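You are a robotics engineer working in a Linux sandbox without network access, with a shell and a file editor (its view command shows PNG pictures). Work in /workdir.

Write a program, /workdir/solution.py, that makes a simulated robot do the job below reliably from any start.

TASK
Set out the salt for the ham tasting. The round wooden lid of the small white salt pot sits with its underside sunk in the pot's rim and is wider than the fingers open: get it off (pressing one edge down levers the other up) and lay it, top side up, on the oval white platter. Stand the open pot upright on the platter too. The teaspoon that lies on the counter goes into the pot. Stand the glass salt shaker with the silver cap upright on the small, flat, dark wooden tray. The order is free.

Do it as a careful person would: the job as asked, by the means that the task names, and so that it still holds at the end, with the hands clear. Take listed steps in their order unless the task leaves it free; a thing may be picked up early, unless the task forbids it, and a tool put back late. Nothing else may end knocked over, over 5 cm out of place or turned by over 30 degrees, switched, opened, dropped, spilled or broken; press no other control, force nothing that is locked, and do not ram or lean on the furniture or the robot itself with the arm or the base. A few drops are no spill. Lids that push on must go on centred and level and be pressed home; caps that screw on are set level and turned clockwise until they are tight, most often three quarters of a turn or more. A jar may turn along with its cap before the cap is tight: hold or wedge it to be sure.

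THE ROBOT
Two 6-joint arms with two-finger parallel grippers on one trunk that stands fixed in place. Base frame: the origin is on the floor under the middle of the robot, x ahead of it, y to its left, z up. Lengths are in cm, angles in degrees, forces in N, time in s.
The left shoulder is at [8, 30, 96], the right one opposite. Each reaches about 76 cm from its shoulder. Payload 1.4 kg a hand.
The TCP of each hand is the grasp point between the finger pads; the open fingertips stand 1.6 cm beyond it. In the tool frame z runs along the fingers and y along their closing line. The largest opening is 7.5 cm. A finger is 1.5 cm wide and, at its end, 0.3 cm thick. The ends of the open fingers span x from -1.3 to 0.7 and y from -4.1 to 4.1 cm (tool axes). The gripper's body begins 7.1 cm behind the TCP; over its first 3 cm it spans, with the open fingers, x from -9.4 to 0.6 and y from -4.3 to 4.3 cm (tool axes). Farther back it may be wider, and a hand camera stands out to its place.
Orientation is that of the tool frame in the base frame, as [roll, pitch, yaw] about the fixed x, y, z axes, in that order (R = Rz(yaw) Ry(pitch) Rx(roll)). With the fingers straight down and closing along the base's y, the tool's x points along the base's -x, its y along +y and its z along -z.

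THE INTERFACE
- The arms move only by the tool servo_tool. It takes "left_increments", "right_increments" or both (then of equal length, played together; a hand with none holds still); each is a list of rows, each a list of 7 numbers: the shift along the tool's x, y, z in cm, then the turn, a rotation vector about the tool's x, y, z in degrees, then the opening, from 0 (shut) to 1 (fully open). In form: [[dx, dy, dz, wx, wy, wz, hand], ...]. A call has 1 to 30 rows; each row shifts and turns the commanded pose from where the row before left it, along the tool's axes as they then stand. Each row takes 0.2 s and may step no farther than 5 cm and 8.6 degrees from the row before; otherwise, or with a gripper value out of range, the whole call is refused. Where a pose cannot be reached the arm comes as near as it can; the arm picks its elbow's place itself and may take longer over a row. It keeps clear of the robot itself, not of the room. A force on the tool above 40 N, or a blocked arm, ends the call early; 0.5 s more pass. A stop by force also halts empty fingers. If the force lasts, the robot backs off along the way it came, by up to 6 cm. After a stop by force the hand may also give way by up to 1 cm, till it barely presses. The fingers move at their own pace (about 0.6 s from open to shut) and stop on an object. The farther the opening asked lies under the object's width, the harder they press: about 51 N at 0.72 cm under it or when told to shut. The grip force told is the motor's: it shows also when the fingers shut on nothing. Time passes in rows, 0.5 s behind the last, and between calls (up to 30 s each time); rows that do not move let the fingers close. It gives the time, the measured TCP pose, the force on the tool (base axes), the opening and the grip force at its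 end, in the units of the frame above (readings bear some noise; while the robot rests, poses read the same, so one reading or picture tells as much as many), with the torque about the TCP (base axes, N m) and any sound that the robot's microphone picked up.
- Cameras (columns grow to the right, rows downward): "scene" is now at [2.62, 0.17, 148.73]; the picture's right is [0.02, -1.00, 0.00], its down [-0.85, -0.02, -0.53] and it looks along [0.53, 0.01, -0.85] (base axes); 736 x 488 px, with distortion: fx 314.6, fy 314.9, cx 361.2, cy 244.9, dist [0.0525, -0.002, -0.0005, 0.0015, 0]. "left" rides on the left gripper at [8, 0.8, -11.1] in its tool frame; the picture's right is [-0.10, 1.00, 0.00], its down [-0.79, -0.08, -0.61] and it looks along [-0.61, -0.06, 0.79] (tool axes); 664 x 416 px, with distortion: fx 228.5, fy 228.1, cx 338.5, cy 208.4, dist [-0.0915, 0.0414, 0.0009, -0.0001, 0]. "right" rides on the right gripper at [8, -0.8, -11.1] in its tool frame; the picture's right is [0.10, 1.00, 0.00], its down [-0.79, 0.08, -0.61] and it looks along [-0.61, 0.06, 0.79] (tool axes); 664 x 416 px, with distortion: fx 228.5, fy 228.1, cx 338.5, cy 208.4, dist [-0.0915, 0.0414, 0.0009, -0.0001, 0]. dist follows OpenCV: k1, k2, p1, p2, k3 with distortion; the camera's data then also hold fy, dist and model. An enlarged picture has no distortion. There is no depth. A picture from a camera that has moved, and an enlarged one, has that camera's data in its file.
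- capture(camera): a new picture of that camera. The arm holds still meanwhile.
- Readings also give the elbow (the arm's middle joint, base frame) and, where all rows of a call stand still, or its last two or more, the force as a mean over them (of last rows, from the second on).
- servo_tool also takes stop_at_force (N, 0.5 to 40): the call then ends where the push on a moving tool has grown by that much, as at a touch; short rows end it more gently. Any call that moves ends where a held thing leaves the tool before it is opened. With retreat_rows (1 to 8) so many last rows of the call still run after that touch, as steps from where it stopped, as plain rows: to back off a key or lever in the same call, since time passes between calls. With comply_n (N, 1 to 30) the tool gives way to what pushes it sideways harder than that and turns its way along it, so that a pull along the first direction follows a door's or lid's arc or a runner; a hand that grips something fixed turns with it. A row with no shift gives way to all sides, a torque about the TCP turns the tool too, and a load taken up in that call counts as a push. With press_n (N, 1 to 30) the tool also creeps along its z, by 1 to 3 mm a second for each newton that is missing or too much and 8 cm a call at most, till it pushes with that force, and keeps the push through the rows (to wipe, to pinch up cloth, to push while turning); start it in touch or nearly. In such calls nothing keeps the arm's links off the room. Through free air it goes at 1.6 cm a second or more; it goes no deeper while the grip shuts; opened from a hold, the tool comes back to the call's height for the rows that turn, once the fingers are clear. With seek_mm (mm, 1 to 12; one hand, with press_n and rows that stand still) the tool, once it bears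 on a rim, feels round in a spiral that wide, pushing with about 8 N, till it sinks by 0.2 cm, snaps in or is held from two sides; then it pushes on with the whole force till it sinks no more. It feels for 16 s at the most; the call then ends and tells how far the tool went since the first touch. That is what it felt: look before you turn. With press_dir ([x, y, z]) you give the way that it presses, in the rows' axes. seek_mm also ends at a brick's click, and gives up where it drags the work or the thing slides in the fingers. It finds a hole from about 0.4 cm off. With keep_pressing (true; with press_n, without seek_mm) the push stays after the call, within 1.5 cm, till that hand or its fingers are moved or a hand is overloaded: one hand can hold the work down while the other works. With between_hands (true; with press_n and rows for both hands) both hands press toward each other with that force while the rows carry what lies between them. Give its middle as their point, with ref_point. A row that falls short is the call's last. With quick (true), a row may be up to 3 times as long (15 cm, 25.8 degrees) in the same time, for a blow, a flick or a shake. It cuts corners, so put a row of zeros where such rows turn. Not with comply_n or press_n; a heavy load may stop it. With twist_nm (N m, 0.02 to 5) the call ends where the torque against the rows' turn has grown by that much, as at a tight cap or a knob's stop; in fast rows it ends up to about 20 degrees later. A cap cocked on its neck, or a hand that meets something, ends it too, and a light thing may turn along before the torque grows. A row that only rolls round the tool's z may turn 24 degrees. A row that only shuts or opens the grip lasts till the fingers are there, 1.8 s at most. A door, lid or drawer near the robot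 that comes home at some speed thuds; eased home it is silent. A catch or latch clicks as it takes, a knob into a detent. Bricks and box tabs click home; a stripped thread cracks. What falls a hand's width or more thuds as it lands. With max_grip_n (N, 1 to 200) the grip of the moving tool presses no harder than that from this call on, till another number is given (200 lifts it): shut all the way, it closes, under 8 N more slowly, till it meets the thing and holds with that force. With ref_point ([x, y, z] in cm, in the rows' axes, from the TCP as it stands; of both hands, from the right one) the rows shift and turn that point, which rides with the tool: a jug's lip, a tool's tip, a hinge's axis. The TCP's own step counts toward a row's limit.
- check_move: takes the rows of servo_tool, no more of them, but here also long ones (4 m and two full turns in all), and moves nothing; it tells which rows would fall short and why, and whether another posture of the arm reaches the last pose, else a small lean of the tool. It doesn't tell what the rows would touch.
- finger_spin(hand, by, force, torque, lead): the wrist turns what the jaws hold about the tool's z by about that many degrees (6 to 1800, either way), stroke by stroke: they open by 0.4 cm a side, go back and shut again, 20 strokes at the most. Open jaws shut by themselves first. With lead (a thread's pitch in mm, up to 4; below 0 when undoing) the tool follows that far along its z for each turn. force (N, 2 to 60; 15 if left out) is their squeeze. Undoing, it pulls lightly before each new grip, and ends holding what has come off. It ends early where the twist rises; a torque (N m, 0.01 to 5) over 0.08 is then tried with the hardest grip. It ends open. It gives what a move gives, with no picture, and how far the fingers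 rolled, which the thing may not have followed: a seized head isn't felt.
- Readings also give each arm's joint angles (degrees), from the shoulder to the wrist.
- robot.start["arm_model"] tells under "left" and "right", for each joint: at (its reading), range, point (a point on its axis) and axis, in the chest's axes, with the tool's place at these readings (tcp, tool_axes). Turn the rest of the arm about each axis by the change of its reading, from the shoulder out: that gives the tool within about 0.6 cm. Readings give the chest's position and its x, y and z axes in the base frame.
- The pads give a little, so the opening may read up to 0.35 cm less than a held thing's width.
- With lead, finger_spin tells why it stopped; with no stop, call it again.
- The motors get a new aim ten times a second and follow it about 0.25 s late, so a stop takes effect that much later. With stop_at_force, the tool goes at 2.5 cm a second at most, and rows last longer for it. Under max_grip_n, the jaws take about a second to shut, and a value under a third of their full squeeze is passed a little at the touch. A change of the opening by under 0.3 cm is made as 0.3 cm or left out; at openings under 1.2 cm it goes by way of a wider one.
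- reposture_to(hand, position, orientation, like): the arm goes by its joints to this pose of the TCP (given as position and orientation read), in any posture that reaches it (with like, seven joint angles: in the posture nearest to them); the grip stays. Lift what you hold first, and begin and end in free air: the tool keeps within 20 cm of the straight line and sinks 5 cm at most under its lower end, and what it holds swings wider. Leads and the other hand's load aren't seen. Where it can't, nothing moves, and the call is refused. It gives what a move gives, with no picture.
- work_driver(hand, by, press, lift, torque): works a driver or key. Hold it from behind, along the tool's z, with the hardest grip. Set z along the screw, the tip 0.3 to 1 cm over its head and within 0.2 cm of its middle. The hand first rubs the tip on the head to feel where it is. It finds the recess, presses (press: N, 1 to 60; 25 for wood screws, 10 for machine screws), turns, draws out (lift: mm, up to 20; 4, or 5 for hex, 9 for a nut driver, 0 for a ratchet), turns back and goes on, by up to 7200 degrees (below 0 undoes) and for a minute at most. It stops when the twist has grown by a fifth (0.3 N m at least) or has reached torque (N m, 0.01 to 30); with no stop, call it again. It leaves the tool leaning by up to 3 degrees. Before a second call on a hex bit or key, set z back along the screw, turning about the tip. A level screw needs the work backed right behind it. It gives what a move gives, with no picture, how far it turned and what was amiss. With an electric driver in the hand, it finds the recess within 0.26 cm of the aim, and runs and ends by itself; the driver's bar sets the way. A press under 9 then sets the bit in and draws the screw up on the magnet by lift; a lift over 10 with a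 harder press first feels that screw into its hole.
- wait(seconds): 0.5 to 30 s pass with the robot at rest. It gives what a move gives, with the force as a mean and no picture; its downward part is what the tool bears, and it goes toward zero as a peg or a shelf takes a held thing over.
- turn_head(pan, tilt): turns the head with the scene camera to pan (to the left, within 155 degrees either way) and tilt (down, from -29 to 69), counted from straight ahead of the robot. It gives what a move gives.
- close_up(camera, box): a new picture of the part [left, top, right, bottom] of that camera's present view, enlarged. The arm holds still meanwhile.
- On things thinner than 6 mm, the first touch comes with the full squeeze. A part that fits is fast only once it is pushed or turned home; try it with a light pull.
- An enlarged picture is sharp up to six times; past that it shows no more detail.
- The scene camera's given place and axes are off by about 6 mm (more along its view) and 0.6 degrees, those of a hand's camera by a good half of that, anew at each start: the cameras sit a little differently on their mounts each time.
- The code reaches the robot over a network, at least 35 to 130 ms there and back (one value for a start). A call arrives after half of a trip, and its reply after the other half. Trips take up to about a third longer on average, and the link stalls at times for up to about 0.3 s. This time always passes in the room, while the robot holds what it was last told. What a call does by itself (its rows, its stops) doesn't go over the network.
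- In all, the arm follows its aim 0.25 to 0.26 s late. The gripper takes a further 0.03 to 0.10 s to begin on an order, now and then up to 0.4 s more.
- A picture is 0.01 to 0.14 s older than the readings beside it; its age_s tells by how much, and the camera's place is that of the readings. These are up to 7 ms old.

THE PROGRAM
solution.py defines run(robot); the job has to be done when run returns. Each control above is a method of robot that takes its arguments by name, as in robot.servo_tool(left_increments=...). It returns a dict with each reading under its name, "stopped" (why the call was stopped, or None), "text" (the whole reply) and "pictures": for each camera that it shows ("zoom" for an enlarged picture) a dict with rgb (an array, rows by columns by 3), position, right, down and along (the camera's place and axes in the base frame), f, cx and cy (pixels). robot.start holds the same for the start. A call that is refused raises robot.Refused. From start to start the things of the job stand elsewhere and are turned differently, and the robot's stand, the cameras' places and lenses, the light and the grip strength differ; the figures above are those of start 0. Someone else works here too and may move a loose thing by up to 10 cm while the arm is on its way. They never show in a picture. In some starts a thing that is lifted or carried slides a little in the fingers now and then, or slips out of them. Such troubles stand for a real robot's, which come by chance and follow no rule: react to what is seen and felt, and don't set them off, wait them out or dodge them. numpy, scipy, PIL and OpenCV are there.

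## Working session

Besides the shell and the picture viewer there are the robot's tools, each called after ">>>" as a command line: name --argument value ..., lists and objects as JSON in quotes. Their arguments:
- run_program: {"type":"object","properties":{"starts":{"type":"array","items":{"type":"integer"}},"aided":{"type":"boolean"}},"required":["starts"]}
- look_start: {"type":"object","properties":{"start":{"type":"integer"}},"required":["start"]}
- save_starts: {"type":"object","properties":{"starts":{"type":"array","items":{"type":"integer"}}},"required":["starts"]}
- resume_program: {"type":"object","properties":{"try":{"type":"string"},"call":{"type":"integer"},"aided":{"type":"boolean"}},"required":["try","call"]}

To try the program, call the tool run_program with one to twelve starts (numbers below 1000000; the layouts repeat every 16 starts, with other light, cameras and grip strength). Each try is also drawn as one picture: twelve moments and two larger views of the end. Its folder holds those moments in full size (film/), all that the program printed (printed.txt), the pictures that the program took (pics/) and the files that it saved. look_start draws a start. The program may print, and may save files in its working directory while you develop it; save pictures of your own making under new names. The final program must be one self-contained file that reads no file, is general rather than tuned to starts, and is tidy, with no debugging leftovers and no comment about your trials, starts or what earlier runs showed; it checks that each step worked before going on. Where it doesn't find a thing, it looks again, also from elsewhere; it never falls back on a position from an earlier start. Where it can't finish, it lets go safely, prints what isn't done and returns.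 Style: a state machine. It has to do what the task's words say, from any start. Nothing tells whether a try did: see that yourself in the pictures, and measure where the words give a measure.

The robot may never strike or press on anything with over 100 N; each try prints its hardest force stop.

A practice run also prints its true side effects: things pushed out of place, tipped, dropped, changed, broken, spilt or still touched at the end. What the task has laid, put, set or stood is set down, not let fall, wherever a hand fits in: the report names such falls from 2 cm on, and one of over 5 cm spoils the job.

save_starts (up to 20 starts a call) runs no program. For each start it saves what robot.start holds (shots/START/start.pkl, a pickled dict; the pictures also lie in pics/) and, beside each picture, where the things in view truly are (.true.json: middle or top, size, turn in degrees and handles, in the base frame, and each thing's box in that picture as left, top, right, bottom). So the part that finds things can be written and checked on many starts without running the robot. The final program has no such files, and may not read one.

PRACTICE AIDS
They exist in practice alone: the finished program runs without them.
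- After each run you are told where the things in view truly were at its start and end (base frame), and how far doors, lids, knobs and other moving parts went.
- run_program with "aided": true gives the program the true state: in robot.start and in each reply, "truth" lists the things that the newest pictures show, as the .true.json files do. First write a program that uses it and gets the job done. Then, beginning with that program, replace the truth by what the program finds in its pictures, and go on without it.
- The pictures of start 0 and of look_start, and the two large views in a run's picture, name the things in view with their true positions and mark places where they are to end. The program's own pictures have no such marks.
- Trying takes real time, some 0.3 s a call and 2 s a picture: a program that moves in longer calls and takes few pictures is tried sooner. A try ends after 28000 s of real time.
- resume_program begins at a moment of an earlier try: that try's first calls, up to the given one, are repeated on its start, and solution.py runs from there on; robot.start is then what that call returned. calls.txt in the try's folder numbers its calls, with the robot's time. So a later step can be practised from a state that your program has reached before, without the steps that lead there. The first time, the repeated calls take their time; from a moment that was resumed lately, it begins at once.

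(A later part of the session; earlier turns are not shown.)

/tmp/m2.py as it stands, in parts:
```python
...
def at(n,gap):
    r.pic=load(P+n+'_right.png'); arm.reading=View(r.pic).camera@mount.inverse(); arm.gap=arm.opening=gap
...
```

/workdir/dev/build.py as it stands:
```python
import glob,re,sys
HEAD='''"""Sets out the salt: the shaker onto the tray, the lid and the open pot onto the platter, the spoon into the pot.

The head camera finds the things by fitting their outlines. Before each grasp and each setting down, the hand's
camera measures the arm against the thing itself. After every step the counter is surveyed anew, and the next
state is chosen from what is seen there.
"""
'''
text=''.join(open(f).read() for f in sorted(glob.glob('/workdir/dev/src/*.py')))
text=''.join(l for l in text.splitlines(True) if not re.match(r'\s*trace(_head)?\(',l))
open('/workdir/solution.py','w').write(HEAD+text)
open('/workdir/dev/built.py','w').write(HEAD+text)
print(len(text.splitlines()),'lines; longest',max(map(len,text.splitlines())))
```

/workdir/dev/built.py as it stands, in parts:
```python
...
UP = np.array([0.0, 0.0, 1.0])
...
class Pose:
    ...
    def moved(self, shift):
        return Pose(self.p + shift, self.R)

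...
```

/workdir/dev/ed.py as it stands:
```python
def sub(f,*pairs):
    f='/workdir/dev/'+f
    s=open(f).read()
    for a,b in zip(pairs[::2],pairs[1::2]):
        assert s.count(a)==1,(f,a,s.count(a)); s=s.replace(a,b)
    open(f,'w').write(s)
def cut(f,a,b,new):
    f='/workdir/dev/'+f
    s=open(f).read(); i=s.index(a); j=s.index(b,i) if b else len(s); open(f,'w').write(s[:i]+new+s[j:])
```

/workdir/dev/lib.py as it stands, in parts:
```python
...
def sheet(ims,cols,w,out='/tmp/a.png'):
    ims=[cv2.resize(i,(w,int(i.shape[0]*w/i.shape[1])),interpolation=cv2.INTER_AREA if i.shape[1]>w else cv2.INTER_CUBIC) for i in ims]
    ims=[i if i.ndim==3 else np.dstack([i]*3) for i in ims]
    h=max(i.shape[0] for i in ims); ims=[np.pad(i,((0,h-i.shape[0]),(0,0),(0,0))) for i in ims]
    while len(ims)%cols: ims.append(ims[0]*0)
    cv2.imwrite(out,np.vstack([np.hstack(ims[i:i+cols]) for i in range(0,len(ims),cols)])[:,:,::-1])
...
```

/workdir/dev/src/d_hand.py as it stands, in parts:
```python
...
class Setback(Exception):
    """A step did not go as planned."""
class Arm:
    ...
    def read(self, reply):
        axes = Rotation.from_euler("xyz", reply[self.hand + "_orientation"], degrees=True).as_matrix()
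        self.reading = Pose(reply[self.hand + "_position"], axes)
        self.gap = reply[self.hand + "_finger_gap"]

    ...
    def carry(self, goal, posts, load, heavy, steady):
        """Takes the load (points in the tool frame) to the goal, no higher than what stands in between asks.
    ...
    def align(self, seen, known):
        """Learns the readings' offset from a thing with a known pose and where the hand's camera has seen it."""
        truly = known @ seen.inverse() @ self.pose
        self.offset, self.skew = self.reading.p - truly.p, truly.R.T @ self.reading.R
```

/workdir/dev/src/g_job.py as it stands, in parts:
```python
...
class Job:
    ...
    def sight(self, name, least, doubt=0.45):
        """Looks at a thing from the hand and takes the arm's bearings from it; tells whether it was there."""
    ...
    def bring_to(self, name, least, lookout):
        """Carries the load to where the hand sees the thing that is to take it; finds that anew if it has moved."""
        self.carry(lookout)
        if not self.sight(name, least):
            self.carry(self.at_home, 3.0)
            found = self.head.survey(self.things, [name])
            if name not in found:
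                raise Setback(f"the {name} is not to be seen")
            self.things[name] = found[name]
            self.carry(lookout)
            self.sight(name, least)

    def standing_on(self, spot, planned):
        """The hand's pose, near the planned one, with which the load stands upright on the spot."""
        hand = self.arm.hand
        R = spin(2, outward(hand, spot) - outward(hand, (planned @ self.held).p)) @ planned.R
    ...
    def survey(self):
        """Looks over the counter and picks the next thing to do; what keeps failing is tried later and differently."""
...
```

```bash
cd /workdir/dev; cat src/c_view.py src/a_geometry.py src/b2_shapes.py
```

```text
# ---------------------------------------------------------------- pictures

def bilinear(image, uv):
    flat = np.asarray(uv, np.float32).reshape(-1, 2)
    padded = np.resize(flat, (-(-len(flat) // 1000), 1000, 2))
    values = cv2.remap(image, padded, None, cv2.INTER_LINEAR, borderMode=cv2.BORDER_REPLICATE)
    return values.reshape(-1, *image.shape[2:])[:len(flat)].reshape(uv.shape[:-1] + image.shape[2:])


def lattice(reaches, step):
    counts = (int(reach / step + 1e-6) for reach in reaches)
    return step * np.array(list(itertools.product(*(range(-n, n + 1) for n in counts))), float)


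class View:
    """An undistorted picture as maps of lightness, warmth and redness, with its camera.

    Of an outline's 160 points, so many are needed in view for a fit to count in full.
    """

    def __init__(self, picture, needed=15):
        self.needed = needed
        self.camera = Pose(picture["position"], np.column_stack([picture[k] for k in ("right", "down", "along")]))
        self.focal = np.array([picture["f"], picture.get("fy", picture["f"])], float)
        self.centre = np.array([picture["cx"], picture["cy"]], float)
        rgb = np.asarray(picture["rgb"], np.float32)
        self.usable = np.ones(rgb.shape[:2], np.float32)
        if picture.get("dist") is not None:
            K = np.array([[self.focal[0], 0, self.centre[0]], [0, self.focal[1], self.centre[1]], [0, 0, 1]])
            distortion = np.array(picture["dist"], float)
            maps = cv2.initUndistortRectifyMap(K, distortion, None, K, rgb.shape[1::-1], cv2.CV_32FC1)
            rgb = cv2.remap(rgb, *maps, cv2.INTER_LINEAR, borderMode=cv2.BORDER_REPLICATE)
            self.usable = cv2.remap(self.usable, *maps, cv2.INTER_NEAREST)
        self.usable[[0, 1, -2, -1]] = self.usable[:, [0, 1, -2, -1]] = 0
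        self.rgb = rgb
        red, green, blue = cv2.split(cv2.GaussianBlur(rgb, (0, 0), 0.7))
        total = red + green + blue + 20
        self.maps = np.dstack([np.log(total), (red - blue) / total, (red - 2 * green + blue) / total])

    def project(self, points):
        local = self.camera.inverse() @ points
        return self.centre + self.focal * local[..., :2] / np.maximum(local[..., 2:], 1.0)

    def scale(self, point):
        """Pixels to the centimetre at the point."""
        return self.focal[0] / np.maximum((point - self.camera.p) @ self.camera.R[:, 2], 1.0)

    def sees(self, uv):
        return bilinear(self.usable, uv) > 0.99

    def hide(self, shape, pose, margin=3):
        """Leaves out the part of the picture that the shape covers."""
        for points, _ in shape:
            hull = cv2.convexHull(np.clip(self.project(pose @ points), -5000, 5000).astype(np.int32))
            cv2.fillConvexPoly(self.usable, hull, 0)
            cv2.polylines(self.usable, [hull], True, 0, 2 * margin + 1)

    def outline(self, shape, pose, count=160, whole=False):
        """Points of the shape on its visible outline, their outward normals in the picture and their tints."""
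        hulls = []
        for points, tint in shape:
            uv = self.project(pose @ points)
            order = cv2.convexHull(uv.astype(np.float32), returnPoints=False)[:, 0]
            hulls.append((points[order], uv[order], tint))
        spacing = min(900.0, sum(cv2.arcLength(uv.astype(np.float32), True) for _, uv, _ in hulls)) / count
        found = []
        for k, (points, uv, tint) in enumerate(hulls):
            sides = np.roll(uv, -1, 0) - uv
            lengths = np.linalg.norm(sides, axis=1) + 1e-9
            starts = np.r_[0, np.cumsum(lengths)]
            along = np.arange(spacing / 2, starts[-1], spacing)
            i = np.searchsorted(starts, along) - 1
            share = ((along - starts[i]) / lengths[i])[:, None]
            normals = sides[i, ::-1] * [1, -1] / lengths[i, None]
            beyond = uv[i] + share * sides[i] + 0.7 * normals
            keep = self.sees(beyond) | whole
            for j, (_, cover, other_tint) in enumerate(hulls):
                if j < k or j > k and other_tint is tint:
                    edges, offsets = np.roll(cover, -1, 0) - cover, beyond[:, None] - cover
                    keep &= np.any(edges[:, 0] * offsets[..., 1] < edges[:, 1] * offsets[..., 0], axis=1)
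            spots = points[i] + share * (np.roll(points, -1, 0) - points)[i]
            found.append(np.c_[spots, normals, np.tile(tint, (len(i), 1))][keep])
        return np.split(np.vstack(found), [3, 5], axis=1)

    def contrast(self, uv, normals, tints, width, maps=None):
        """How well the picture steps from the tint to something else at these points, from 0 to 1."""
        maps = self.maps if maps is None else maps
        step = bilinear(maps, uv - width * normals) - bilinear(maps, uv + width * normals)
        strength = np.sum(step * tints[..., :3], -1) + tints[..., 3] * np.abs(step[..., 0])
        return np.maximum(strength, 0) / (1 + np.abs(strength)) * self.sees(uv)

    def search(self, shape, poses, shifts, slack, count, whole=False):
        """Those of the poses, shifted by those of the shifts, with which the outline lies best on edges."""
        width = max(1.0, slack * self.scale(np.mean([pose.p for pose in poses], 0)))
        maps, found = cv2.GaussianBlur(self.maps, (0, 0), width / 2), []
        for pose in poses:
            points, normals, tints = self.outline(shape, pose, 50 if whole else 70, whole)
            if len(points) < 8:
                continue
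            uv = self.project((pose @ points)[None] + shifts[:, None])
            seen = self.sees(uv).sum(1)
            scores = self.contrast(uv, normals, tints, width, maps).sum(1) / np.maximum(seen, 0.7 * len(points))
            for _ in range(count):
                best = np.argmax(scores)
                found.append((scores[best], pose.moved(shifts[best]), uv[best]))
                scores[np.abs(uv - uv[best]).mean((1, 2)) < 1.5 * width] = -1
        return [pose for _, pose, _ in sorted(found, key=lambda entry: -entry[0])[:count]]

    def edges(self, shape, pose, reach):
        """Outline points with their normals, the offset to the best edge, and its contrast.

        Offsets count in pixels, or in coarser steps where the thing is very near.
        """
        points, normals, tints = self.outline(shape, pose)
        coarse = np.clip(self.scale(pose @ points) / 15, 1, 3)[:, None]
        normals = normals * coarse
        offsets = np.linspace(-reach, reach, 21)
        uv = self.project(pose @ points)[:, None] + offsets[:, None] * normals[:, None]
        contrast = self.contrast(uv, normals[:, None], tints[:, None], max(1.2, reach / 6))
        raw = contrast / (1 - contrast)
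        best = np.clip(np.argmax(contrast * (1 - 0.3 * (offsets / reach) ** 2), 1), 1, len(offsets) - 2)
        near = np.abs(offsets - offsets[best, None]) <= 2.0
        weights = near * raw ** 4 + 1e-12 * near
        return points, normals / coarse ** 2, (weights @ offsets) / weights.sum(1), contrast[np.arange(len(best)), best]

    def fit(self, shape, pose, freedom, start=None, pivot=None):
        """Moves the shape's outline onto the picture's edges, beginning at the start.

        The freedom is how far it may be off the pose: cm along x, y and z, and degrees about them at the pivot.
        Gives the pose and the share of the outline that then lies on edges.
        """
        freedom, start, pivot = np.asarray(freedom, float), start or pose, pose.p if pivot is None else pivot

        def placed(delta):
            turn = rotation(delta[3:])
            return Pose(pivot + turn @ (pose.p - pivot) + delta[:3], turn @ pose.R)

        change = np.r_[0, 0, 0, rotation_vector(start.R @ pose.R.T)]
        change[:3] = start.p - placed(change).p
        for reach in (9, 7, 7, 5, 4, 3, 3):
            if len(self.outline(shape, placed(change))[0]) < 15:
                return pose, 0.0
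            points, normals, offsets, contrast = self.edges(shape, placed(change), reach)
            uv = self.project(placed(change) @ points)
            slopes = np.column_stack([np.sum((self.project(placed(change + 0.01 * freedom * axis) @ points) - uv)
                                             * normals, 1) / 0.01 for axis in np.eye(6)])
            past, step = change / np.maximum(freedom, 1e-9), np.zeros(6)
            for _ in range(5):
                weights = 0.2 * contrast / (1 + ((offsets - slopes @ step) / (reach / 3)) ** 2) ** 2
                step = np.linalg.solve(slopes.T @ (slopes * weights[:, None]) + np.eye(6),
                                       slopes.T @ (weights * offsets) - past)
            change = change + step * freedom
        _, _, offsets, contrast = self.edges(shape, placed(change), 4)
        return placed(change), np.sum((np.abs(offsets) < 1.6) & (contrast > 0.4)) / max(len(offsets), self.needed)

    def find(self, shape, poses, spread, freedom, count=4, step=None):
        """The best fit within the spread (along x, y and z) of any of the poses."""
        step = step or max(0.15, max(spread) / 7)
        starts = self.search(shape, poses, lattice(spread, step), 0.75 * step, count) or poses[:1]
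        return max((self.fit(shape, start, freedom) for start in starts), key=lambda fit: fit[1])

    def find_known(self, shape, pose, doubt):
        """The best fit of a thing with a known pose; the doubt, up to 1, is how far off the camera's pose may be."""
        pivot = self.camera.p
        poses = [Pose(pivot, rotation(doubt * turn)) @ pose.moved(-pivot) for turn in lattice((6, 6, 0), 6)]
        starts = self.search(shape, poses, doubt * lattice((2.8, 2.8, 2.0), 0.4), 0.1 + 0.2 * doubt, 8)
        freedom = doubt * np.array([1.5, 1.5, 1.5, 5, 5, 4])
        return max((self.fit(shape, pose, freedom, start, pivot) for start in [pose] + starts), key=lambda fit: fit[1])

    def keep_wood(self, counter_points):
        """Leaves out all that is less warm or less red than the counter at these points."""
        maps = cv2.GaussianBlur(self.maps, (0, 0), 2.5)
        uv = self.project(counter_points)
        if self.sees(uv).any():
            counter = np.percentile(bilinear(maps, uv[self.sees(uv)]), 60, axis=0)
            wood = np.all(maps[..., 1:] > counter[1:] - [0.07, 0.018], axis=-1).astype(np.uint8)
            self.usable *= cv2.erode(cv2.dilate(wood, np.ones((3, 3))), np.ones((9, 9)))


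import contextlib
import itertools
import math

import cv2
import numpy as np
from scipy.spatial.transform import Rotation

UP = np.array([0.0, 0.0, 1.0])
COUNTER = 90.0


# ---------------------------------------------------------------- geometry

def unit(v):
    return v / np.linalg.norm(v)


def level(degrees):
    """The level unit vector with this bearing."""
    a = math.radians(degrees)
    return np.array([math.cos(a), math.sin(a), 0.0])


def bearing(v):
    return math.degrees(math.atan2(v[1], v[0]))


def wrap(degrees):
    return (degrees + 180) % 360 - 180


def spin(axis, degrees):
    """The rotation about the x (0), y (1) or z (2) axis."""
    c, s = math.cos(math.radians(degrees)), math.sin(math.radians(degrees))
    i, j = (axis + 1) % 3, (axis + 2) % 3
    R = np.eye(3)
    R[i, i], R[i, j], R[j, i], R[j, j] = c, -s, s, c
    return R


def rotation(vector):
    return cv2.Rodrigues(np.radians(np.asarray(vector, float)))[0]


def rotation_vector(R):
    return Rotation.from_matrix(R).as_rotvec(degrees=True)


class Pose:
    def __init__(self, p, R=None):
        self.p = np.array(p, float)
        self.R = np.eye(3) if R is None else R

    def __matmul__(self, other):
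        if isinstance(other, Pose):
            return Pose(self.p + self.R @ other.p, self.R @ other.R)
        return self.p + np.asarray(other, float) @ self.R.T

    def inverse(self):
        return Pose(-self.R.T @ self.p, self.R.T)

    def moved(self, shift):
        return Pose(self.p + shift, self.R)

    def backed(self, distance):
        return self.moved(-distance * self.R[:, 2])

    def toward(self, other, share):
        turn = rotation(share * rotation_vector(self.R.T @ other.R))
        return Pose(self.p + share * (other.p - self.p), self.R @ turn)

    def apart(self, other):
        """Distance and angle to the other pose."""
        cosine = (np.trace(self.R.T @ other.R) - 1) / 2
        return np.linalg.norm(other.p - self.p), math.degrees(math.acos(np.clip(cosine, -1, 1)))

    def tilt(self):
        return math.degrees(math.acos(np.clip(self.R[2, 2], -1, 1)))


ORIGIN = Pose([0, 0, 0])


def between(poses, step, turn):
    """The poses along straight lines through the given ones, without the first."""
    out = []
    for a, b in zip(poses, poses[1:]):
        distance, angle = a.apart(b)
        n = max(1, math.ceil(distance / step), math.ceil(angle / turn))
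        out += [a.toward(b, (i + 1) / n) for i in range(n)]
    return out


# ---------------------------------------------------------------- the things

# A tint weighs the steps of lightness, warmth, redness and lightness either way, from inside an outline to outside.
PALE = np.array([1.0, -20.0, 0.0, 0.0])
WHITE = np.array([0.0, -20.0, 0.0, 6.0])
METAL = np.array([0.0, -22.0, 0.0, 2.0])
STEEL = np.array([0.0, -15.0, 0.0, 4.0])
GREY = np.array([0.0, -15.0, 0.0, 8.0])
GLASS = np.array([4.0, -20.0, 0.0, 0.0])
ORANGE = np.array([0.0, 30.0, 0.0, 1.0])
REDDISH = np.array([0.0, 0.0, 60.0, 5.0])
BLACK = np.array([-4.0, 0.0, 0.0, 0.0])


def oval(length, width, z, x=0.0, power=2.0, count=48):
    a = np.linspace(0, 2 * np.pi, count, endpoint=False)
    c, s = np.cos(a), np.sin(a)
    reach = (np.abs(c) ** power + np.abs(s) ** power) ** (-1 / power)
    return np.c_[x + length / 2 * reach * c, width / 2 * reach * s, np.full(count, z)]


def turned(*profile):
    return np.vstack([oval(2 * radius, 2 * radius, z) for radius, z in profile])


def strip(*sections):
    return np.array([[x, side * width / 2, z] for x, width, z in sections for side in (1, -1)])


THINGS = ("platter", "tray", "shaker", "lid", "spoon", "pot")
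# A shape is a list of convex parts (points, tint), the upper ones first. Its origin is the middle of its foot.
POT_HEIGHT, LID_SEAT = 6.0, 5.6
LID = [(turned((6.11, 0.38), (6.2, 0.52), (6.2, 1.28), (6.0, 1.6)), ORANGE), (turned((5.3, 0), (5.3, 0.4)), ORANGE)]
POT = [(turned((2.86, 0), (3.84, 0.5), (4.59, 1.2), (5.07, 2.2), (5.65, 3.5), (5.99, 5), (5.91, 6)), WHITE)]
CLOSED_POT = [(LID[0][0] + LID_SEAT * UP, ORANGE)] + POT
PLATTER = [(np.vstack([oval(36, 24.8, 2.7, count=96), oval(35.8, 24.6, 2.5, count=96), oval(19, 13, 0)]), PALE)]
TRAY = [(np.vstack([oval(13.1, 8.2, 0.75, power=2.6), oval(12.85, 7.95, 0.5, power=2.6)]), REDDISH)]
SHAKER = [(turned((2.25, 11.1), (2.23, 12.4), (2.05, 13.3), (1.2, 13.8), (0.3, 14)), STEEL),
          (turned((1.63, 0.32), (2.06, 0.72), (2.06, 8.2)), GLASS)]
ON_ITS_SIDE = Pose([-7, 0, 2.15], spin(1, 90))
LYING_SHAKER = [(ON_ITS_SIDE @ points, tint) for points, tint in SHAKER]
SPOON = [(oval(4.54, 2.87, 0.92, x=4.73), METAL), (strip((2.7, 0.52, 1.25), (0.5, 0.45, 1.29)), METAL),
         (strip((0.5, 0.45, 1.29), (-2.5, 0.75, 0.7)), METAL),
         (strip((-2.5, 0.75, 0.7), (-6.6, 0.99, 0.25), (-7, 0.55, 0.25)), METAL)]
STEEL_SPOON = [(points, STEEL) for points, _ in SPOON]
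HANDLE = [(points, GREY) for points, _ in SPOON[1:]]
FINGER = [np.array([[0.59, 0, 1.55], [0.59, 0.28, 1.55], [0.8, 0.64, -1.37], [-0.42, 0, 1.55], [-2.03, 0, -0.72]]),
          np.array([[0.8, 0.64, -1.37], [0.84, 2.12, -5.02], [1.33, 1.97, -6.34], [-5.78, 0, -6], [-2.03, 0, -0.72],
                    [0.8, 0, -1.37]])]
PALM = [(np.array(list(itertools.product((-9.4, 1.4), (-7.5, 7.5), (-6.1, -9.0)))), BLACK)]


def fingers(gap):
    return [((part + [0, gap / 2, 0]) * [1, side, 1], BLACK) for side in (1, -1) for part in FINGER]


def open_pot(eye, radius=3.7, height=1.2, mouth=5.5):
    """The pot with as much of its dark salt as shows over the rim from the eye's place in the pot's frame."""
    def within(points, z, limit):
        crossing = eye + (points - eye) * (z - eye[2]) / (points[:, 2:] - eye[2])
        return points[np.linalg.norm(crossing[:, :2], axis=1) < limit]

    if eye[2] < POT_HEIGHT + 3:
        return POT
    salt = np.vstack([within(turned((radius, height)), POT_HEIGHT, mouth),
                      within(turned((mouth, POT_HEIGHT)), height, radius)])
    return [(salt, BLACK)] + POT if len(salt) > 15 else POT
```

```bash
cd /workdir; ls runs | tr '\n' ' ' | cut -c1-3000; echo; cat dev/lib.py | head -80; cat dev/stub.sh; ls dev
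```

```text
002_start1 003_start0 004_start0 005_start13 006_start13 007_start13 008_start13 009_start13 010_start13 011_start13 012_start8 012_start9 013_start17 013_start18 013_start19 013_start20 013_start21 013_start22 013_start23 013_start26 014_start8 015_start8 016_start8 017_start8 018_start32 018_start33 019_start34 019_start35 019_start36 019_start37 019_start38 019_start39 019_start40 020_start35 020_start36 020_start37 020_start41 020_start42 021_start41 021_start43 021_start44 021_start45 021_start46 021_start47 022_start45 022_start47 023_start44 024_start100 024_start101 024_start102 024_start103 024_start104 024_start105 024_start106 024_start107 024_start108 024_start109 024_start110 024_start111 025_start109 025_start48 025_start51 026_start51 027_start51 028_start52 028_start53 028_start54 028_start55 028_start56 028_start57 028_start58 028_start59 028_start60 028_start61 028_start62 028_start63 029_start45 029_start55 029_start57 030_start64 030_start65 030_start66 030_start67 030_start68 030_start69 030_start70 030_start71 030_start72 030_start73 031_start70 032_start33 032_start37 032_start39 032_start41 032_start43 032_start44 033_start112 033_start113 033_start114 033_start115 033_start116 033_start117 033_start118 033_start119 033_start120 033_start121 033_start122 033_start123 034_start116 035_start114 036_start114 037_start114 038_start114 039_start114 040_start124 040_start125 040_start126 040_start127 040_start128 040_start129 040_start130 040_start131 040_start132 040_start133 040_start134 040_start135 041_start68 042_start68 043_start68 044_start116 044_start132 044_start148 044_start164 044_start180 044_start68 045_start136 045_start137 045_start138 045_start139 045_start140 045_start141 045_start142 045_start143 045_start144 045_start145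 045_start146 045_start147 046_start137 046_start149 046_start150 046_start151 046_start152 046_start153 046_start154 046_start155 046_start156 046_start157 046_start158 046_start159 

import glob,json,pickle,sys
for f in sorted(glob.glob('/workdir/dev/src/*.py')): exec(compile(open(f).read(),f,'exec'))
np.set_printoptions(precision=2,suppress=True,linewidth=200)
def load(f):
    d=json.load(open(f.replace('.png','.json'))); d={k:(np.array(v) if isinstance(v,list) else v) for k,v in d.items()}
    d['rgb']=cv2.imread(f)[:,:,::-1].copy(); return d
def truth(s): return {t['name']:t for t in json.load(open(f'/workdir/shots/{s%16}/pics/000_scene.true.json'))['things']}
def sheet(ims,cols,w,out='/tmp/a.png'):
    ims=[cv2.resize(i,(w,int(i.shape[0]*w/i.shape[1])),interpolation=cv2.INTER_AREA if i.shape[1]>w else cv2.INTER_CUBIC) for i in ims]
    ims=[i if i.ndim==3 else np.dstack([i]*3) for i in ims]
    h=max(i.shape[0] for i in ims); ims=[np.pad(i,((0,h-i.shape[0]),(0,0),(0,0))) for i in ims]
    while len(ims)%cols: ims.append(ims[0]*0)
    cv2.imwrite(out,np.vstack([np.hstack(ims[i:i+cols]) for i in range(0,len(ims),cols)])[:,:,::-1])
def data(r): return pickle.load(open(f'/workdir/runs/{r}/data.pkl','rb'))
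def tpose(t):
    c=np.array(t['centre']); return Pose([c[0],c[1],c[2]-t['size'][2]/2],spin(2,t.get('yaw',0)))
def draw(v,items,zoom=3,pad=15,size=None):
    """items: (shape,pose,colour)"""
    uvs=[v.project(p@v.outline(s,p,200)[0]) for s,p,c in items]
    a=np.vstack(uvs+[v.project(items[0][1].p)[None]]); lo=np.maximum(a.min(0)-pad,0).astype(int); hi=np.minimum(a.max(0)+pad,v.rgb.shape[1::-1]).astype(int)
    im=v.rgb[lo[1]:hi[1],lo[0]:hi[0]]
    if im.size==0: return np.zeros((size or 50,size or 50,3),np.uint8)
    if size: zoom=size/max(im.shape[:2])
    im=cv2.resize(np.clip(255*(im/255)**.7,0,255).astype(np.uint8),None,fx=zoom,fy=zoom,interpolation=cv2.INTER_CUBIC)
    for uv,(s,p,c) in zip(uvs,items):
        for q in (uv-lo+.5)*zoom-.5: cv2.circle(im,(int(q[0]*4),int(q[1]*4)),4,c,-1,cv2.LINE_AA,2)
    if size: im=np.pad(im,((0,max(0,size-im.shape[0])),(0,max(0,size-im.shape[1])),(0,0)))[:size,:size]
    return im
SH={'salt bowl':'CLOSED_POT','teaspoon':'SPOON','salt shaker':'SHAKER','mill tray':'TRAY','serving platter':'PLATTER'}
def grid(r,step,rz=None):
    a=np.arange(-r,r+1e-6,step); z=np.arange(-rz,rz+1e-6,step) if rz else [0]
    return np.array(list(itertools.product(a,a,z)))
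class Spy:
    """Wraps the robot; keeps the newest truth and all pictures."""
    def __init__(s,r): s.r=r; s.start=r.start; s.Refused=r.Refused; s.T={}; s.note(r.start); s.last=r.start; s.pics=[]; s.n=0; s.calls=[]
    def note(s,rep):
        for t in rep.get('truth') or []: s.T[t['name']]=t
    def __getattr__(s,n):
        f=getattr(s.r,n)
        def g(**k):
            rep=f(**k); s.note(rep); s.n+=1
            for m,lim in(('salt bowl',13),):
                if m in s.T and s.T[m].get('tilt',0)>lim and 'time_s' in rep: print('  TILT c%d'%s.n,s.tell(m),'gaps %.2f %.2f'%(rep['left_finger_gap'],rep['right_finger_gap']))
            if rep.get('sound'): print('  sound c%d'%s.n,rep['sound'])
            if 'time_s' in rep: s.last=rep
            s.calls.append((n,k,{a:b for a,b in rep.items() if a not in('pictures','truth')},{m:s.T.get(m) for m in NAMES.values()}))
            if n in('capture','close_up'): s.pics+=list(rep['pictures'].values())
            return rep
        return g
    def tell(s,*names): return ' | '.join('%s %s t%.0f'%(n[-4:],np.array(s.T[n]['centre']),s.T[n].get('tilt',0)) for n in names)
def aided_posts(C): return [(*C['salt bowl'][:2],6.3,97.3),(*C['salt shaker'][:2],2.3,104)]+[(C['serving platter'][0],C['serving platter'][1]+d,12,92.8) for d in(-6,6)]
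def begin(robot):
    robot=Spy(robot); C={n:np.array(t['centre']) for n,t in robot.T.items()}
    arms={h:Arm(robot,h) for h in SIDE}
    for a in arms.values():
        a.follow([Pose([min(a.aim.p[0],28)-2,a.aim.p[1],108],tool(bearing(a.aim.p-shoulder(a.hand))*.5,60))],3,6); a.park([])
    robot.turn_head(pan=bearing((C['serving platter']+C['teaspoon'])/2+[-3,-6,0]),tilt=48)
    return robot,arms,C,aided_posts(C)
NAMES={'pot':'salt bowl','lid':'salt bowl lid','spoon':'teaspoon','shaker':'salt shaker','tray':'mill tray','platter':'serving platter'}
def things_of(T):
    out={n:tpose(T[m]) for n,m in NAMES.items() if m in T}
    for n in('pot','lid','shaker'):
        if n in out: out[n].R=np.eye(3)
    return out
TR={'ims':[],'recs':[]}
def trace(tag,name,view,shape,seen,share,known,job):
    r=job.robot; a=job.arm; t=r.last['time_s']; has=bool(r.T)
    if tag=='survey':
        print('survey t%.0f c%d'%(t,r.n),head_line(job.things,r.T,HT)); v=HV[-1]
        if 'pot' in job.things and not lid_on_pot(job.things) and not spoon_in_pot(job.things): job.head.enlarge(job.things['pot'].p+4*UP,10)
        if has: print('     ',r.tell(*[m for m in NAMES.values() if m in r.T]))
        TR['ims'].append(head_image(v,HT)[:,66:-66]); HT.clear(); TR['recs'].append(dict(tag='survey',things={n:(p.p,p.R) for n,p in job.things.items()},pic=len(r.pics)-1,T=dict(r.T))); return
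    if view is None:
        if a: print('  %s t%.0f c%d tcp %s lag %s gap %.2f'%(tag,t,r.n,a.pose.p,a.aim.p-a.pose.p,a.gap),r.tell(NAMES[name]) if has else '')
        return
    if tag=='held':
        b=a.pose@seen@job.held; mid=b@[0,0,{'shaker':6.1,'lid':.8,'spoon':.7,'pot':3}[name]]
        print('  held %s t%.0f c%d q%.2f d %s rot %s gap %.2f -> %s t%.0f'%(name,t,r.n,share,seen.p,rotation_vector(seen.R).round(),a.gap,mid.round(1),b.tilt()),r.tell(NAMES[name]) if has else '')
    else: print('  %s %s t%.0f c%d q%.2f d %s rot %s gap %.2f'%(tag,name,t,r.n,share,seen.p-known.p,rotation_vector(seen.R@known.R.T).round(),a.gap),r.tell(NAMES[name]) if NAMES[name] in r.T else '')
    im=np.clip(255*(view.rgb/255)**.7,0,255).astype(np.uint8)
printf "import sys; sys.path.insert(0,'/workdir/dev')\nimport lib\nrun=lib.debug_run\n" > /workdir/solution.py
__pycache__
base.py
brief.sh
build.py
built.py
bundle.py
c1.py
cl.py
ed.py
ends_040.png
ends_045.png
ends_046.png
f1.py
f2.py
f3.py
f4.py
f5.py
force.txt
h1.py
h10.py
h11.py
h2.py
h3.py
h4.py
h5.py
h6.py
h7.py
h8.py
h9.py
k1.py
k2.py
k3.py
kin0.py
lag.py
last.sh
lib.py
mont.py
moves_040.png
p1.py
p2.py
p3.py
p4.py
p5.py
p6.py
p7.py
p8.py
p9.py
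probe1.py
probe2.py
pv.py
sh.py
solution_024.py
solution_033.py
solution_040.py
solution_045.py
solution_046.py
src
src_030
stub.sh
t.py
ua.py
v1.py
v2.py
v3.py
v4.py
v5.py
v6.py
v7.py
verdict.py
x.py
```

```bash
cd /workdir; grep -l "sight" runs/*/printed.txt | wc -l; grep -h "sight" runs/04*/printed.txt | head -20; cat dev/src/f_head.py
```

```text
62
# ---------------------------------------------------------------- finding the things from the head

STANDING, LYING, ASLANT = [1, 1, 1, 0, 0, 0], [1, 1, 0.7, 0, 0, 10], [1, 1, 1, 6, 6, 0]
SURE = 0.85
BASES = {"platter": (36.0, 24.8, WELL), "tray": (13.1, 8.2, TRAY_TOP)}


def scan(view, shape, middle, before, freedom, step, turns=(0,)):
    """The best fit near the earlier pose or, failing that, anywhere on the counter around the middle."""
    fits = [view.find(shape, [before], (1.5, 1.5, 0), freedom, 2)] if before else []
    if not fits or fits[0][1] < SURE:
        tiles = [Pose(middle + [x, y, 0], spin(2, turn))
                 for x, y, turn in itertools.product((-12, 12), (-36, -12, 12, 36), turns)]
        starts = view.search(shape, tiles, lattice((12, 12, 0), step), 0.75 * step, 6, whole=True)
        fits += [view.fit(shape, view.fit(shape, start, freedom)[0], freedom) for start in starts]
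    return max(fits, key=lambda fit: fit[1], default=(None, 0.0))


def slid_to(view, pose, height):
    """The pose moved along its line of sight to the height, and set level."""
    ray = pose.p - view.camera.p
    return Pose(view.camera.p + ray * (height - view.camera.p[2]) / ray[2], spin(2, bearing(pose.R[:, 0])))


def smooth_on_salt(view, pot):
    """How many square centimetres of the grainy salt something smooth covers."""
    salt, scale = np.zeros(view.usable.shape, np.uint8), view.scale(pot.p)
    points, _ = open_pot(view.camera.p - pot.p, 3.3, 1.4)[0]
    cv2.fillConvexPoly(salt, cv2.convexHull(view.project(pot @ points).astype(np.int32)), 1)
    lightness = view.maps[..., 0]
    grain = cv2.GaussianBlur(np.abs(lightness - cv2.GaussianBlur(lightness, (0, 0), 0.1 * scale)), (0, 0), 0.2 * scale)
    grain = grain[salt > 0]
    return np.sum(grain < 0.45 * np.percentile(grain, 80)) / scale ** 2 if len(grain) else 0.0


def spoon_within(view, pot):
    """The spoon, if its bowl lies on the salt or its handle leans on the pot's rim."""
    eye = view.camera.p - pot.p
    seen, _ = view.find(open_pot(eye), [pot], (0.6, 0.6, 0), STANDING, 2)
    bowl = smooth_on_salt(view, seen)
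    view.hide(open_pot(eye, 4.2, 1.6)[:1], seen, 2)
    leaning = [spoon_leaning(seen.p, heading, reach) for heading in range(0, 360, 8) for reach in (1.5, 3.5)]
    spoon, share = view.find(HANDLE, leaning, (1.5, 1.5, 0), [0.6, 0.6, 0.4, 4, 4, 5], 10, 0.35)
    trace_head("dipped", view, HANDLE, spoon, share, 0.55)
    if share > 0.55:
        return {"spoon": spoon.moved(pot.p - seen.p)}
    return {"spoon": spoon_leaning(pot.p, bearing(spoon.R[:, 0]), 2.5)} if bowl > 1.2 else {}


def scan_for_platter(view, middle, before):
    """Finds the platter; its size in the picture tells how far the camera's place is off along its view."""
    pose, share = scan(view, PLATTER, middle, before, LYING, 1.5, range(0, 180, 20))
    if pose:
        heights = [slid_to(view, pose, COUNTER + height) for height in (-2, 0, 2)]
        pose, share = view.find(PLATTER, heights, (1, 1, 0), [1, 1, 1.5, 0, 0, 10], 4, 0.25)
    trace_head("platter", view, PLATTER, pose, share, 0.6)
    if share < 0.6:
        return None
    along = view.camera.R[:, 2]
    shift = along * (COUNTER - pose.p[2]) / along[2]
    view.camera = view.camera.moved(shift)
    return pose.moved(shift)


class Survey:
    """The things in one picture from the head. What has been found is left out of the search for the rest."""

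    def __init__(self, view, middle, before):
        self.view, self.middle, self.seen = view, middle, {}
        self.before = {name: pose for name, pose in before.items() if not toppled(pose)}
        platter = scan_for_platter(view, middle, before.get("platter"))
        upright = self.look_for("shaker", SHAKER, 0.55, STANDING, 0.6)
        closed = self.look_for("pot", CLOSED_POT, 0.65, STANDING, 0.8)
        if not closed:
            self.look_for_open_pot()
            self.look_for("lid", LID[:1], 0.65, ASLANT, 0.8)
        spoon, share = scan(view, SPOON, middle, self.before.get("spoon"), LYING, 0.65, range(0, 360, 10))
        self.note("spoon", SPOON, spoon, share, SURE)
        self.faint = {"spoon": slid_to(view, spoon, COUNTER)} if share > 0.58 else {}
        lying = not upright and self.look_for("shaker", LYING_SHAKER, 0.55, LYING, 0.6, range(0, 360, 10))
        if platter:
            self.seen["platter"] = platter
            view.keep_wood(platter @ oval(44, 33, 0))
            self.look_for("tray", TRAY, 0.58, LYING, 0.6, range(0, 180, 15))
        self.things = {name: self.at_rest(name) for name in self.seen}
        if closed:
            self.things["lid"] = self.things["pot"].moved(LID_SEAT * UP)
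        if lying:
            self.things["shaker"] = slid_to(view, self.seen["shaker"], COUNTER) @ ON_ITS_SIDE

    def at_rest(self, name):
        """The pose of a thing on what bears it: the platter, the tray or the counter."""
        for base, (length, width, top) in BASES.items():
            if base in self.seen and name not in BASES:
                pose = slid_to(self.view, self.seen[name], COUNTER + top)
                x, y, _ = slid_to(self.view, self.seen[base], COUNTER).inverse() @ pose.p
                if math.hypot(x / length, y / width) < 0.45:
                    return pose
        return slid_to(self.view, self.seen[name], COUNTER)

    def look_for(self, name, shape, least, *search):
        return self.note(name, shape, *scan(self.view, shape, self.middle, self.before.get(name), *search), least)

    def look_for_open_pot(self):
        """The open pot's looks depend on where it stands, so the counter is searched in small tiles."""
        def shape(pose):
            return open_pot(self.view.camera.p - pose.p)

        tiles = [Pose(self.middle + [x, y, 0]) for x in (-18, -6, 6, 18) for y in (-36, -12, 12, 36)]
        starts = [start for tile in tiles
                  for start in self.view.search(shape(tile), [tile], lattice((6, 12, 0), 0.7), 0.5, 1, whole=True)]
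        pose, share = max((self.view.fit(shape(start), start, STANDING) for start in starts), key=lambda fit: fit[1])
        self.note("pot", shape(pose), pose, share, 0.55)

    def note(self, name, shape, pose, share, least):
        trace_head(name, self.view, shape, pose, share, least)
        if share >= least:
            self.view.hide(shape, pose, 2)
            self.seen[name] = pose
        return share >= least


class Head:
    def __init__(self, robot):
        self.robot, self.pan, self.wide = robot, None, None

    def turn(self, pan):
        if self.pan is None or abs(pan - self.pan) > 6:
            self.robot.turn_head(pan=float(pan), tilt=48)
            self.pan, self.wide = pan, View(self.robot.capture(camera="scene")["pictures"]["scene"], 85)

    def enlarge(self, point, reach):
        """A picture of what lies within the reach before and behind the point, and half as much again aside."""
        size = np.array(self.wide.rgb.shape[1::-1])
        half = np.minimum(np.array([1.5, 1]) * reach * self.wide.scale(point), size / 2)
        corner = np.clip(self.wide.project(point) - half, 0, size - 2 * half)
        box = [int(value) for value in (*corner, *(corner + 2 * half))]
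        return View(self.robot.close_up(camera="scene", box=box)["pictures"]["zoom"], 85)

    def find_platter(self):
        for pan in (0, -30, 30):
            self.turn(pan)
            platter = scan_for_platter(self.wide, 62 * level(pan) + COUNTER * UP, None)
            if platter:
                return platter
        return None

    def survey(self, before, wanted=THINGS):
        """Finds the things anew; for a wanted one that is missing it looks farther to both sides.

        A spoon that shows only faintly, as it does over the counter's edge, counts where no better one is found.
        """
        platter, things, faint = before.get("platter") or self.find_platter(), {}, {}
        for aside, reach in ((0, 28), (16, 24), (-16, 24)) if platter else ():
            middle = platter.p + [-12, aside - 8, 0]
            self.turn(bearing(middle))
            seen = Survey(self.enlarge(middle, reach), middle, before)
            things, faint = {**seen.things, **things}, {**seen.faint, **faint}
            if "pot" in things and "spoon" not in things and not lid_on_pot(things):
                things.update(spoon_within(self.enlarge(things["pot"].p + 4 * UP, 10), things["pot"]))
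            if set(wanted) <= set(things):
                break
        return {**faint, **things}
```

```bash
cd /workdir; for n in tray platter; do echo "== $n"; grep -h "  sight $n" runs/02[4-9]*/printed.txt runs/03*/printed.txt | sed -E 's/.* q([0-9.]+) .*/\1/' | sort -n | awk '{a[NR]=$1} END{print NR, "min",a[1],a[2],a[3],a[4],a[5],a[6],a[7],a[8], "p10",a[int(NR*.1)], "med",a[int(NR/2)]}'; done; grep -H "  sight pot" runs/02[4-9]*/printed.txt runs/03*/printed.txt | awk '{for(i=1;i<=NF;i++) if($i ~ /^q0/){q=substr($i,2); if(q<0.55) print}}' | cut -c1-190; echo; grep -H -E "  sight (tray|platter)" runs/02[4-9]*/printed.txt runs/03*/printed.txt | awk '{for(i=1;i<=NF;i++) if($i ~ /^q0/){q=substr($i,2); if(q<0.6) print}}' | cut -c1-190; cat dev/verdict.py; cat dev/brief.sh; cat dev/last.sh
```

```text
== tray
33 min 0.61 0.69 0.69 0.70 0.73 0.75 0.75 0.76 p10 0.69 med 0.83
== platter
61 min 0.82 0.86 0.88 0.89 0.90 0.91 0.92 0.93 p10 0.91 med 1.00
runs/028_start53/printed.txt:  sight pot t178 c111 q0.52 d [-0.78 -1.94 -1.64] rot [-3.  3. -2.] gap 0.58 bowl [47.1 31.9 93. ] t0

from lib import *
import os
# verdict.py prefix: judges dev runs by their last truth
for d in sorted(glob.glob(f'../runs/{sys.argv[1]}*')):
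    D=pickle.load(open(d+'/trace.pkl','rb')); T={n:np.array(D['calls'][-1][3][m]['centre']) for n,m in NAMES.items()}
    tilt=lambda m:max((c[3][m] or {}).get('tilt',0) for c in D['calls'])
    print(os.path.basename(d),'lid z%.1f pot z%.1f spoon z%.1f shaker z%.1f off%.1f'%(T['lid'][2],T['pot'][2],T['spoon'][2],T['shaker'][2],np.linalg.norm((T['shaker']-T['tray'])[:2])),'gap %.1f'%np.linalg.norm((T['lid']-T['pot'])[:2]),'max tilt pot %d shaker %d'%(tilt('salt bowl'),tilt('salt shaker')))
#!/bin/bash
# setbacks, weak fits and the verdict of the newest (or given) runs
n=${1:-$(ls /workdir/runs | tail -1 | cut -c1-3)}
for d in /workdir/runs/${n}*; do echo "== $(basename $d)"; grep -v '^$' $d/printed.txt | grep -E '^[a-zA-Z_]+( done)?:|setback|TILT|sound|sight.* q0\.[0-4]|Not done|NO-|Trace|Error' | cut -c1-${2:-150}; done; true
#!/bin/bash
# prints the newest runs' output
n=$(ls /workdir/runs | tail -1 | cut -c1-3)
for d in /workdir/runs/${n}_*; do echo "== $d"; grep -v '^$' $d/printed.txt | cut -c1-${1:-220}; [ -f $d/seq.png ] && cp $d/seq.png /tmp/a.png; done; true
```

```bash
cd /workdir; sed -n 80,130p dev/lib.py; ls runs/046_start158; head -30 runs/046_start158/calls.txt; cat runs/046_start158/printed.txt
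```

```text
    im=np.clip(255*(view.rgb/255)**.7,0,255).astype(np.uint8)
    for q in view.project(seen@view.outline(shape,seen,120)[0]): cv2.circle(im,(int(q[0]),int(q[1])),1,(0,255,0),-1)
    cv2.putText(im,'%s %s %.2f'%(tag[0],name,share),(85,400),0,1,(255,255,0),2); TR['ims'].append(im[:,80:-80])
    TR['recs'].append(dict(tag=tag,name=name,pic=len(r.pics)-1,camera=(view.camera.p,view.camera.R),usable=np.packbits(view.usable>0),known=(known.p,known.R),seen=(seen.p,seen.R),share=share,tcp=(a.pose.p,a.pose.R),gap=a.gap,T=dict(r.T),held=(job.held.p,job.held.R) if job.holding else None,shape=shape))
def true_things(T):
    th=things_of(T)
    if 'spoon' in th:
        t=T['teaspoon']; R=spin(2,t['yaw'])@spin(1,t.get('tilt',0)); th['spoon']=Pose(np.array(t['centre'])-.7*R[:,2],R)
    return th
def debug_run(robot):
    robot=Spy(robot)
    try: Job(robot).run()
    finally:
        if TR['ims']: sheet(TR['ims'],7,270,'seq.png')
        for p in robot.pics: p['rgb']=cv2.imencode('.png',p['rgb'])[1]
        pickle.dump(dict(recs=TR['recs'],pics=robot.pics,calls=robot.calls),open('trace.pkl','wb')); print('\n'*3000)
def trace_of(r):
    D=pickle.load(open(glob.glob(f'/workdir/runs/{r}*/trace.pkl')[0] if '_' not in r else f'/workdir/runs/{r}/trace.pkl','rb'))
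    for p in D['pics']: p['rgb']=cv2.imdecode(p['rgb'],1)
    return D

HT=[];HV=[None]
def trace_head(name,view,shape,pose,share,least): HT.append((name,shape,pose,share,least)); HV[0]=HV[0] if name=='dipped' else view
def head_image(v,ht):
    im=np.clip(255*(v.rgb/255)**.7,0,255).astype(np.uint8)
    for name,shape,pose,share,least in ht:
        if pose is None or share<least: continue
        for q in v.project(pose@v.outline(shape,pose,90,True)[0]): cv2.circle(im,(int(q[0]),int(q[1])),1,(255,0,255) if name=='dipped' else (0,255,0),-1)
    return im
def head_line(th,T,ht):
    tt=true_things(T); o=' '.join('%s %.2f%s'%(n[:4],s,'' if s>=l else '-') for n,_,_,s,l in ht)+' | err'
    for n in THINGS:
        if n not in th: o+=' NO-'+n
        elif n in tt: o+=' %.1f'%np.linalg.norm((th[n].p-tt[n].p)[:2])+('/%.0f'%wrap(bearing(th[n].R[:,0])-bearing(tt[n].R[:,0])) if n=='spoon' else '')
    return o

def topple_run(robot):
    """Practice scenario: tips the shaker over, then lets the job deal with the shaker alone."""
    global undone
    robot=Spy(robot); full=undone
    undone=lambda th:{k:v for k,v in full(th).items() if k=='shaker'}
    try:
        job=Job(robot); job.raise_hands(); job.survey(); job.take_shaker()
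        rng=np.random.default_rng(int(robot.start['left_position'][0]*100+robot.start['right_position'][1]*1e4)%99991)
        th=job.things
        for _ in range(500):
            foot=th['shaker'].p+(th['tray'].p-th['shaker'].p)*rng.uniform(0,.7)+[rng.uniform(0,3),0,0]; h=rng.uniform(-150,150)
            pts=foot+np.outer((3,7,11,15),level(h))
            up=job.standing_on(foot+1.6*UP,job.plan[1])@job.held
            pose=Pose(up.p,rotation(38*np.cross(UP,level(h)))@up.R)@job.held.inverse()
            if room_around(pts,2.4,posts_of(th,'shaker','tray'))>1 and pts[-1,0]>min(th['spoon'].p[0],th['shaker'].p[0])-3 and pts[-1,1]>th['tray'].p[1]-5 and ease(job.arm.hand,[pose],4.4,posts_of(th,'shaker','tray'),5)>.2: break
calls.txt
film
film.png
pics
printed.txt
solution.py
1 2.0 s servo_tool
2 6.2 s servo_tool
3 6.3 s capture
4 8.4 s servo_tool
5 13.8 s servo_tool
6 13.9 s capture
7 15.5 s turn_head
8 15.6 s capture
9 17.7 s turn_head
10 17.8 s capture
11 17.9 s close_up
12 33.9 s servo_tool
13 34.0 s capture
14 36.3 s servo_tool
15 37.1 s servo_tool
16 37.2 s capture
17 39.5 s servo_tool
18 40.5 s servo_tool
19 41.3 s servo_tool
20 43.7 s servo_tool
21 45.0 s servo_tool
22 46.2 s servo_tool
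23 46.3 s capture
24 48.2 s servo_tool
25 48.3 s capture
26 50.0 s servo_tool
27 50.1 s capture
28 51.7 s servo_tool
29 51.8 s capture
30 52.7 s servo_tool
The salt is set out.
```

```bash
cd /workdir/dev; cat > /tmp/e1.py <<'EOF'
import sys; sys.path.insert(0,'/workdir/dev')
from ed import sub
sub('src/g_job.py','''        self.carry(lookout)
        if not self.sight(name, least):
            self.carry(self.at_home, 3.0)
            found = self.head.survey(self.things, [name])
            if name not in found:
                raise Setback(f"the {name} is not to be seen")
            self.things[name] = found[name]
            self.carry(lookout)
            self.sight(name, least)
''','''        self.carry(lookout)
        if self.sight(name, least):
            return
        self.carry(self.at_home, 3.0)
        found = self.head.survey(self.things, [name])
        if name not in found:
            raise Setback(f"the {name} is not to be seen")
        self.things[name] = found[name]
        self.arm.forget_bearings()
        self.carry(lookout)
        if not self.sight(name, least, 1.0):
            raise Setback(f"the {name} is not where it was seen")
''')
sub('src/d_hand.py','''        self.offset, self.skew = self.reading.p - truly.p, truly.R.T @ self.reading.R
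''','''        self.offset, self.skew = self.reading.p - truly.p, truly.R.T @ self.reading.R

    def forget_bearings(self):
        """Keeps only the height of the offset: the rest is wrong if the thing that it was learnt from had moved."""
        self.offset, self.skew = self.offset * UP, np.eye(3)
''')
EOF
python /tmp/e1.py && cat > /tmp/m3.py <<'EOF'
exec(open('/tmp/m2.py').read().split("o,k=arm.offset")[0])
o,k=arm.offset,arm.skew
for n in('136','158'):
    arm.offset,arm.skew=o,k; arm.forget_bearings(); at(n,.6); print(n); job.sight('pot',.52,1.0)
sheet(ims,2,500)
EOF
python /tmp/m3.py
```

```text
sight spoon 0.85 [-2.91 -5.68  0.99] [-9.  5.  2.]
sight spoon 0.69 [-0.8  -1.96  0.44] [-3.  1. -1.]
offset [-3.04 -6.23  0.78] [  3.53 -12.65  -0.29]
held spoon 0.72 [-0.73 -0.04 -0.24] [-0.  1.  0.]
136
held spoon 0.58 [-0.05 -0.03  0.27] [ 0. -3. -0.]
sight pot 0.99 [-1.34  1.27  1.33] [ 3. -3.  2.]
158
held spoon 0.61 [-0.04 -0.03  0.25] [ 0. -3. -0.]
sight pot 0.97 [-1.33  1.26  1.31] [ 3. -3.  2.]
```

View /tmp/a.png

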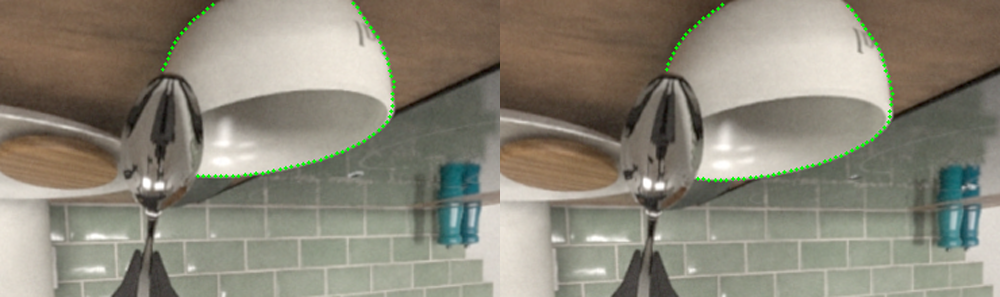

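```bash
cd /workdir/dev; python build.py; cp ../solution.py solution_047.py; python -m pyflakes ../solution.py 2>/dev/null; grep -n "trace\|open(" ../solution.py | head; diff solution_046.py ../solution.py
```

```text
1405 lines; longest 120
81:        cosine = (np.trace(self.R.T @ other.R) - 1) / 2
656a657,660
>     def forget_bearings(self):
>         """Keeps only the height of the offset: the rest is wrong if the thing that it was learnt from had moved."""
>         self.offset, self.skew = self.offset * UP, np.eye(3)
> 
1214,1221c1218,1228
<         if not self.sight(name, least):
<             self.carry(self.at_home, 3.0)
<             found = self.head.survey(self.things, [name])
<             if name not in found:
<                 raise Setback(f"the {name} is not to be seen")
<             self.things[name] = found[name]
<             self.carry(lookout)
<             self.sight(name, least)
---
>         if self.sight(name, least):
>             return
>         self.carry(self.at_home, 3.0)
>         found = self.head.survey(self.things, [name])
>         if name not in found:
>             raise Setback(f"the {name} is not to be seen")
>         self.things[name] = found[name]
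>         self.arm.forget_bearings()
>         self.carry(lookout)
>         if not self.sight(name, least, 1.0):
>             raise Setback(f"the {name} is not where it was seen")
```

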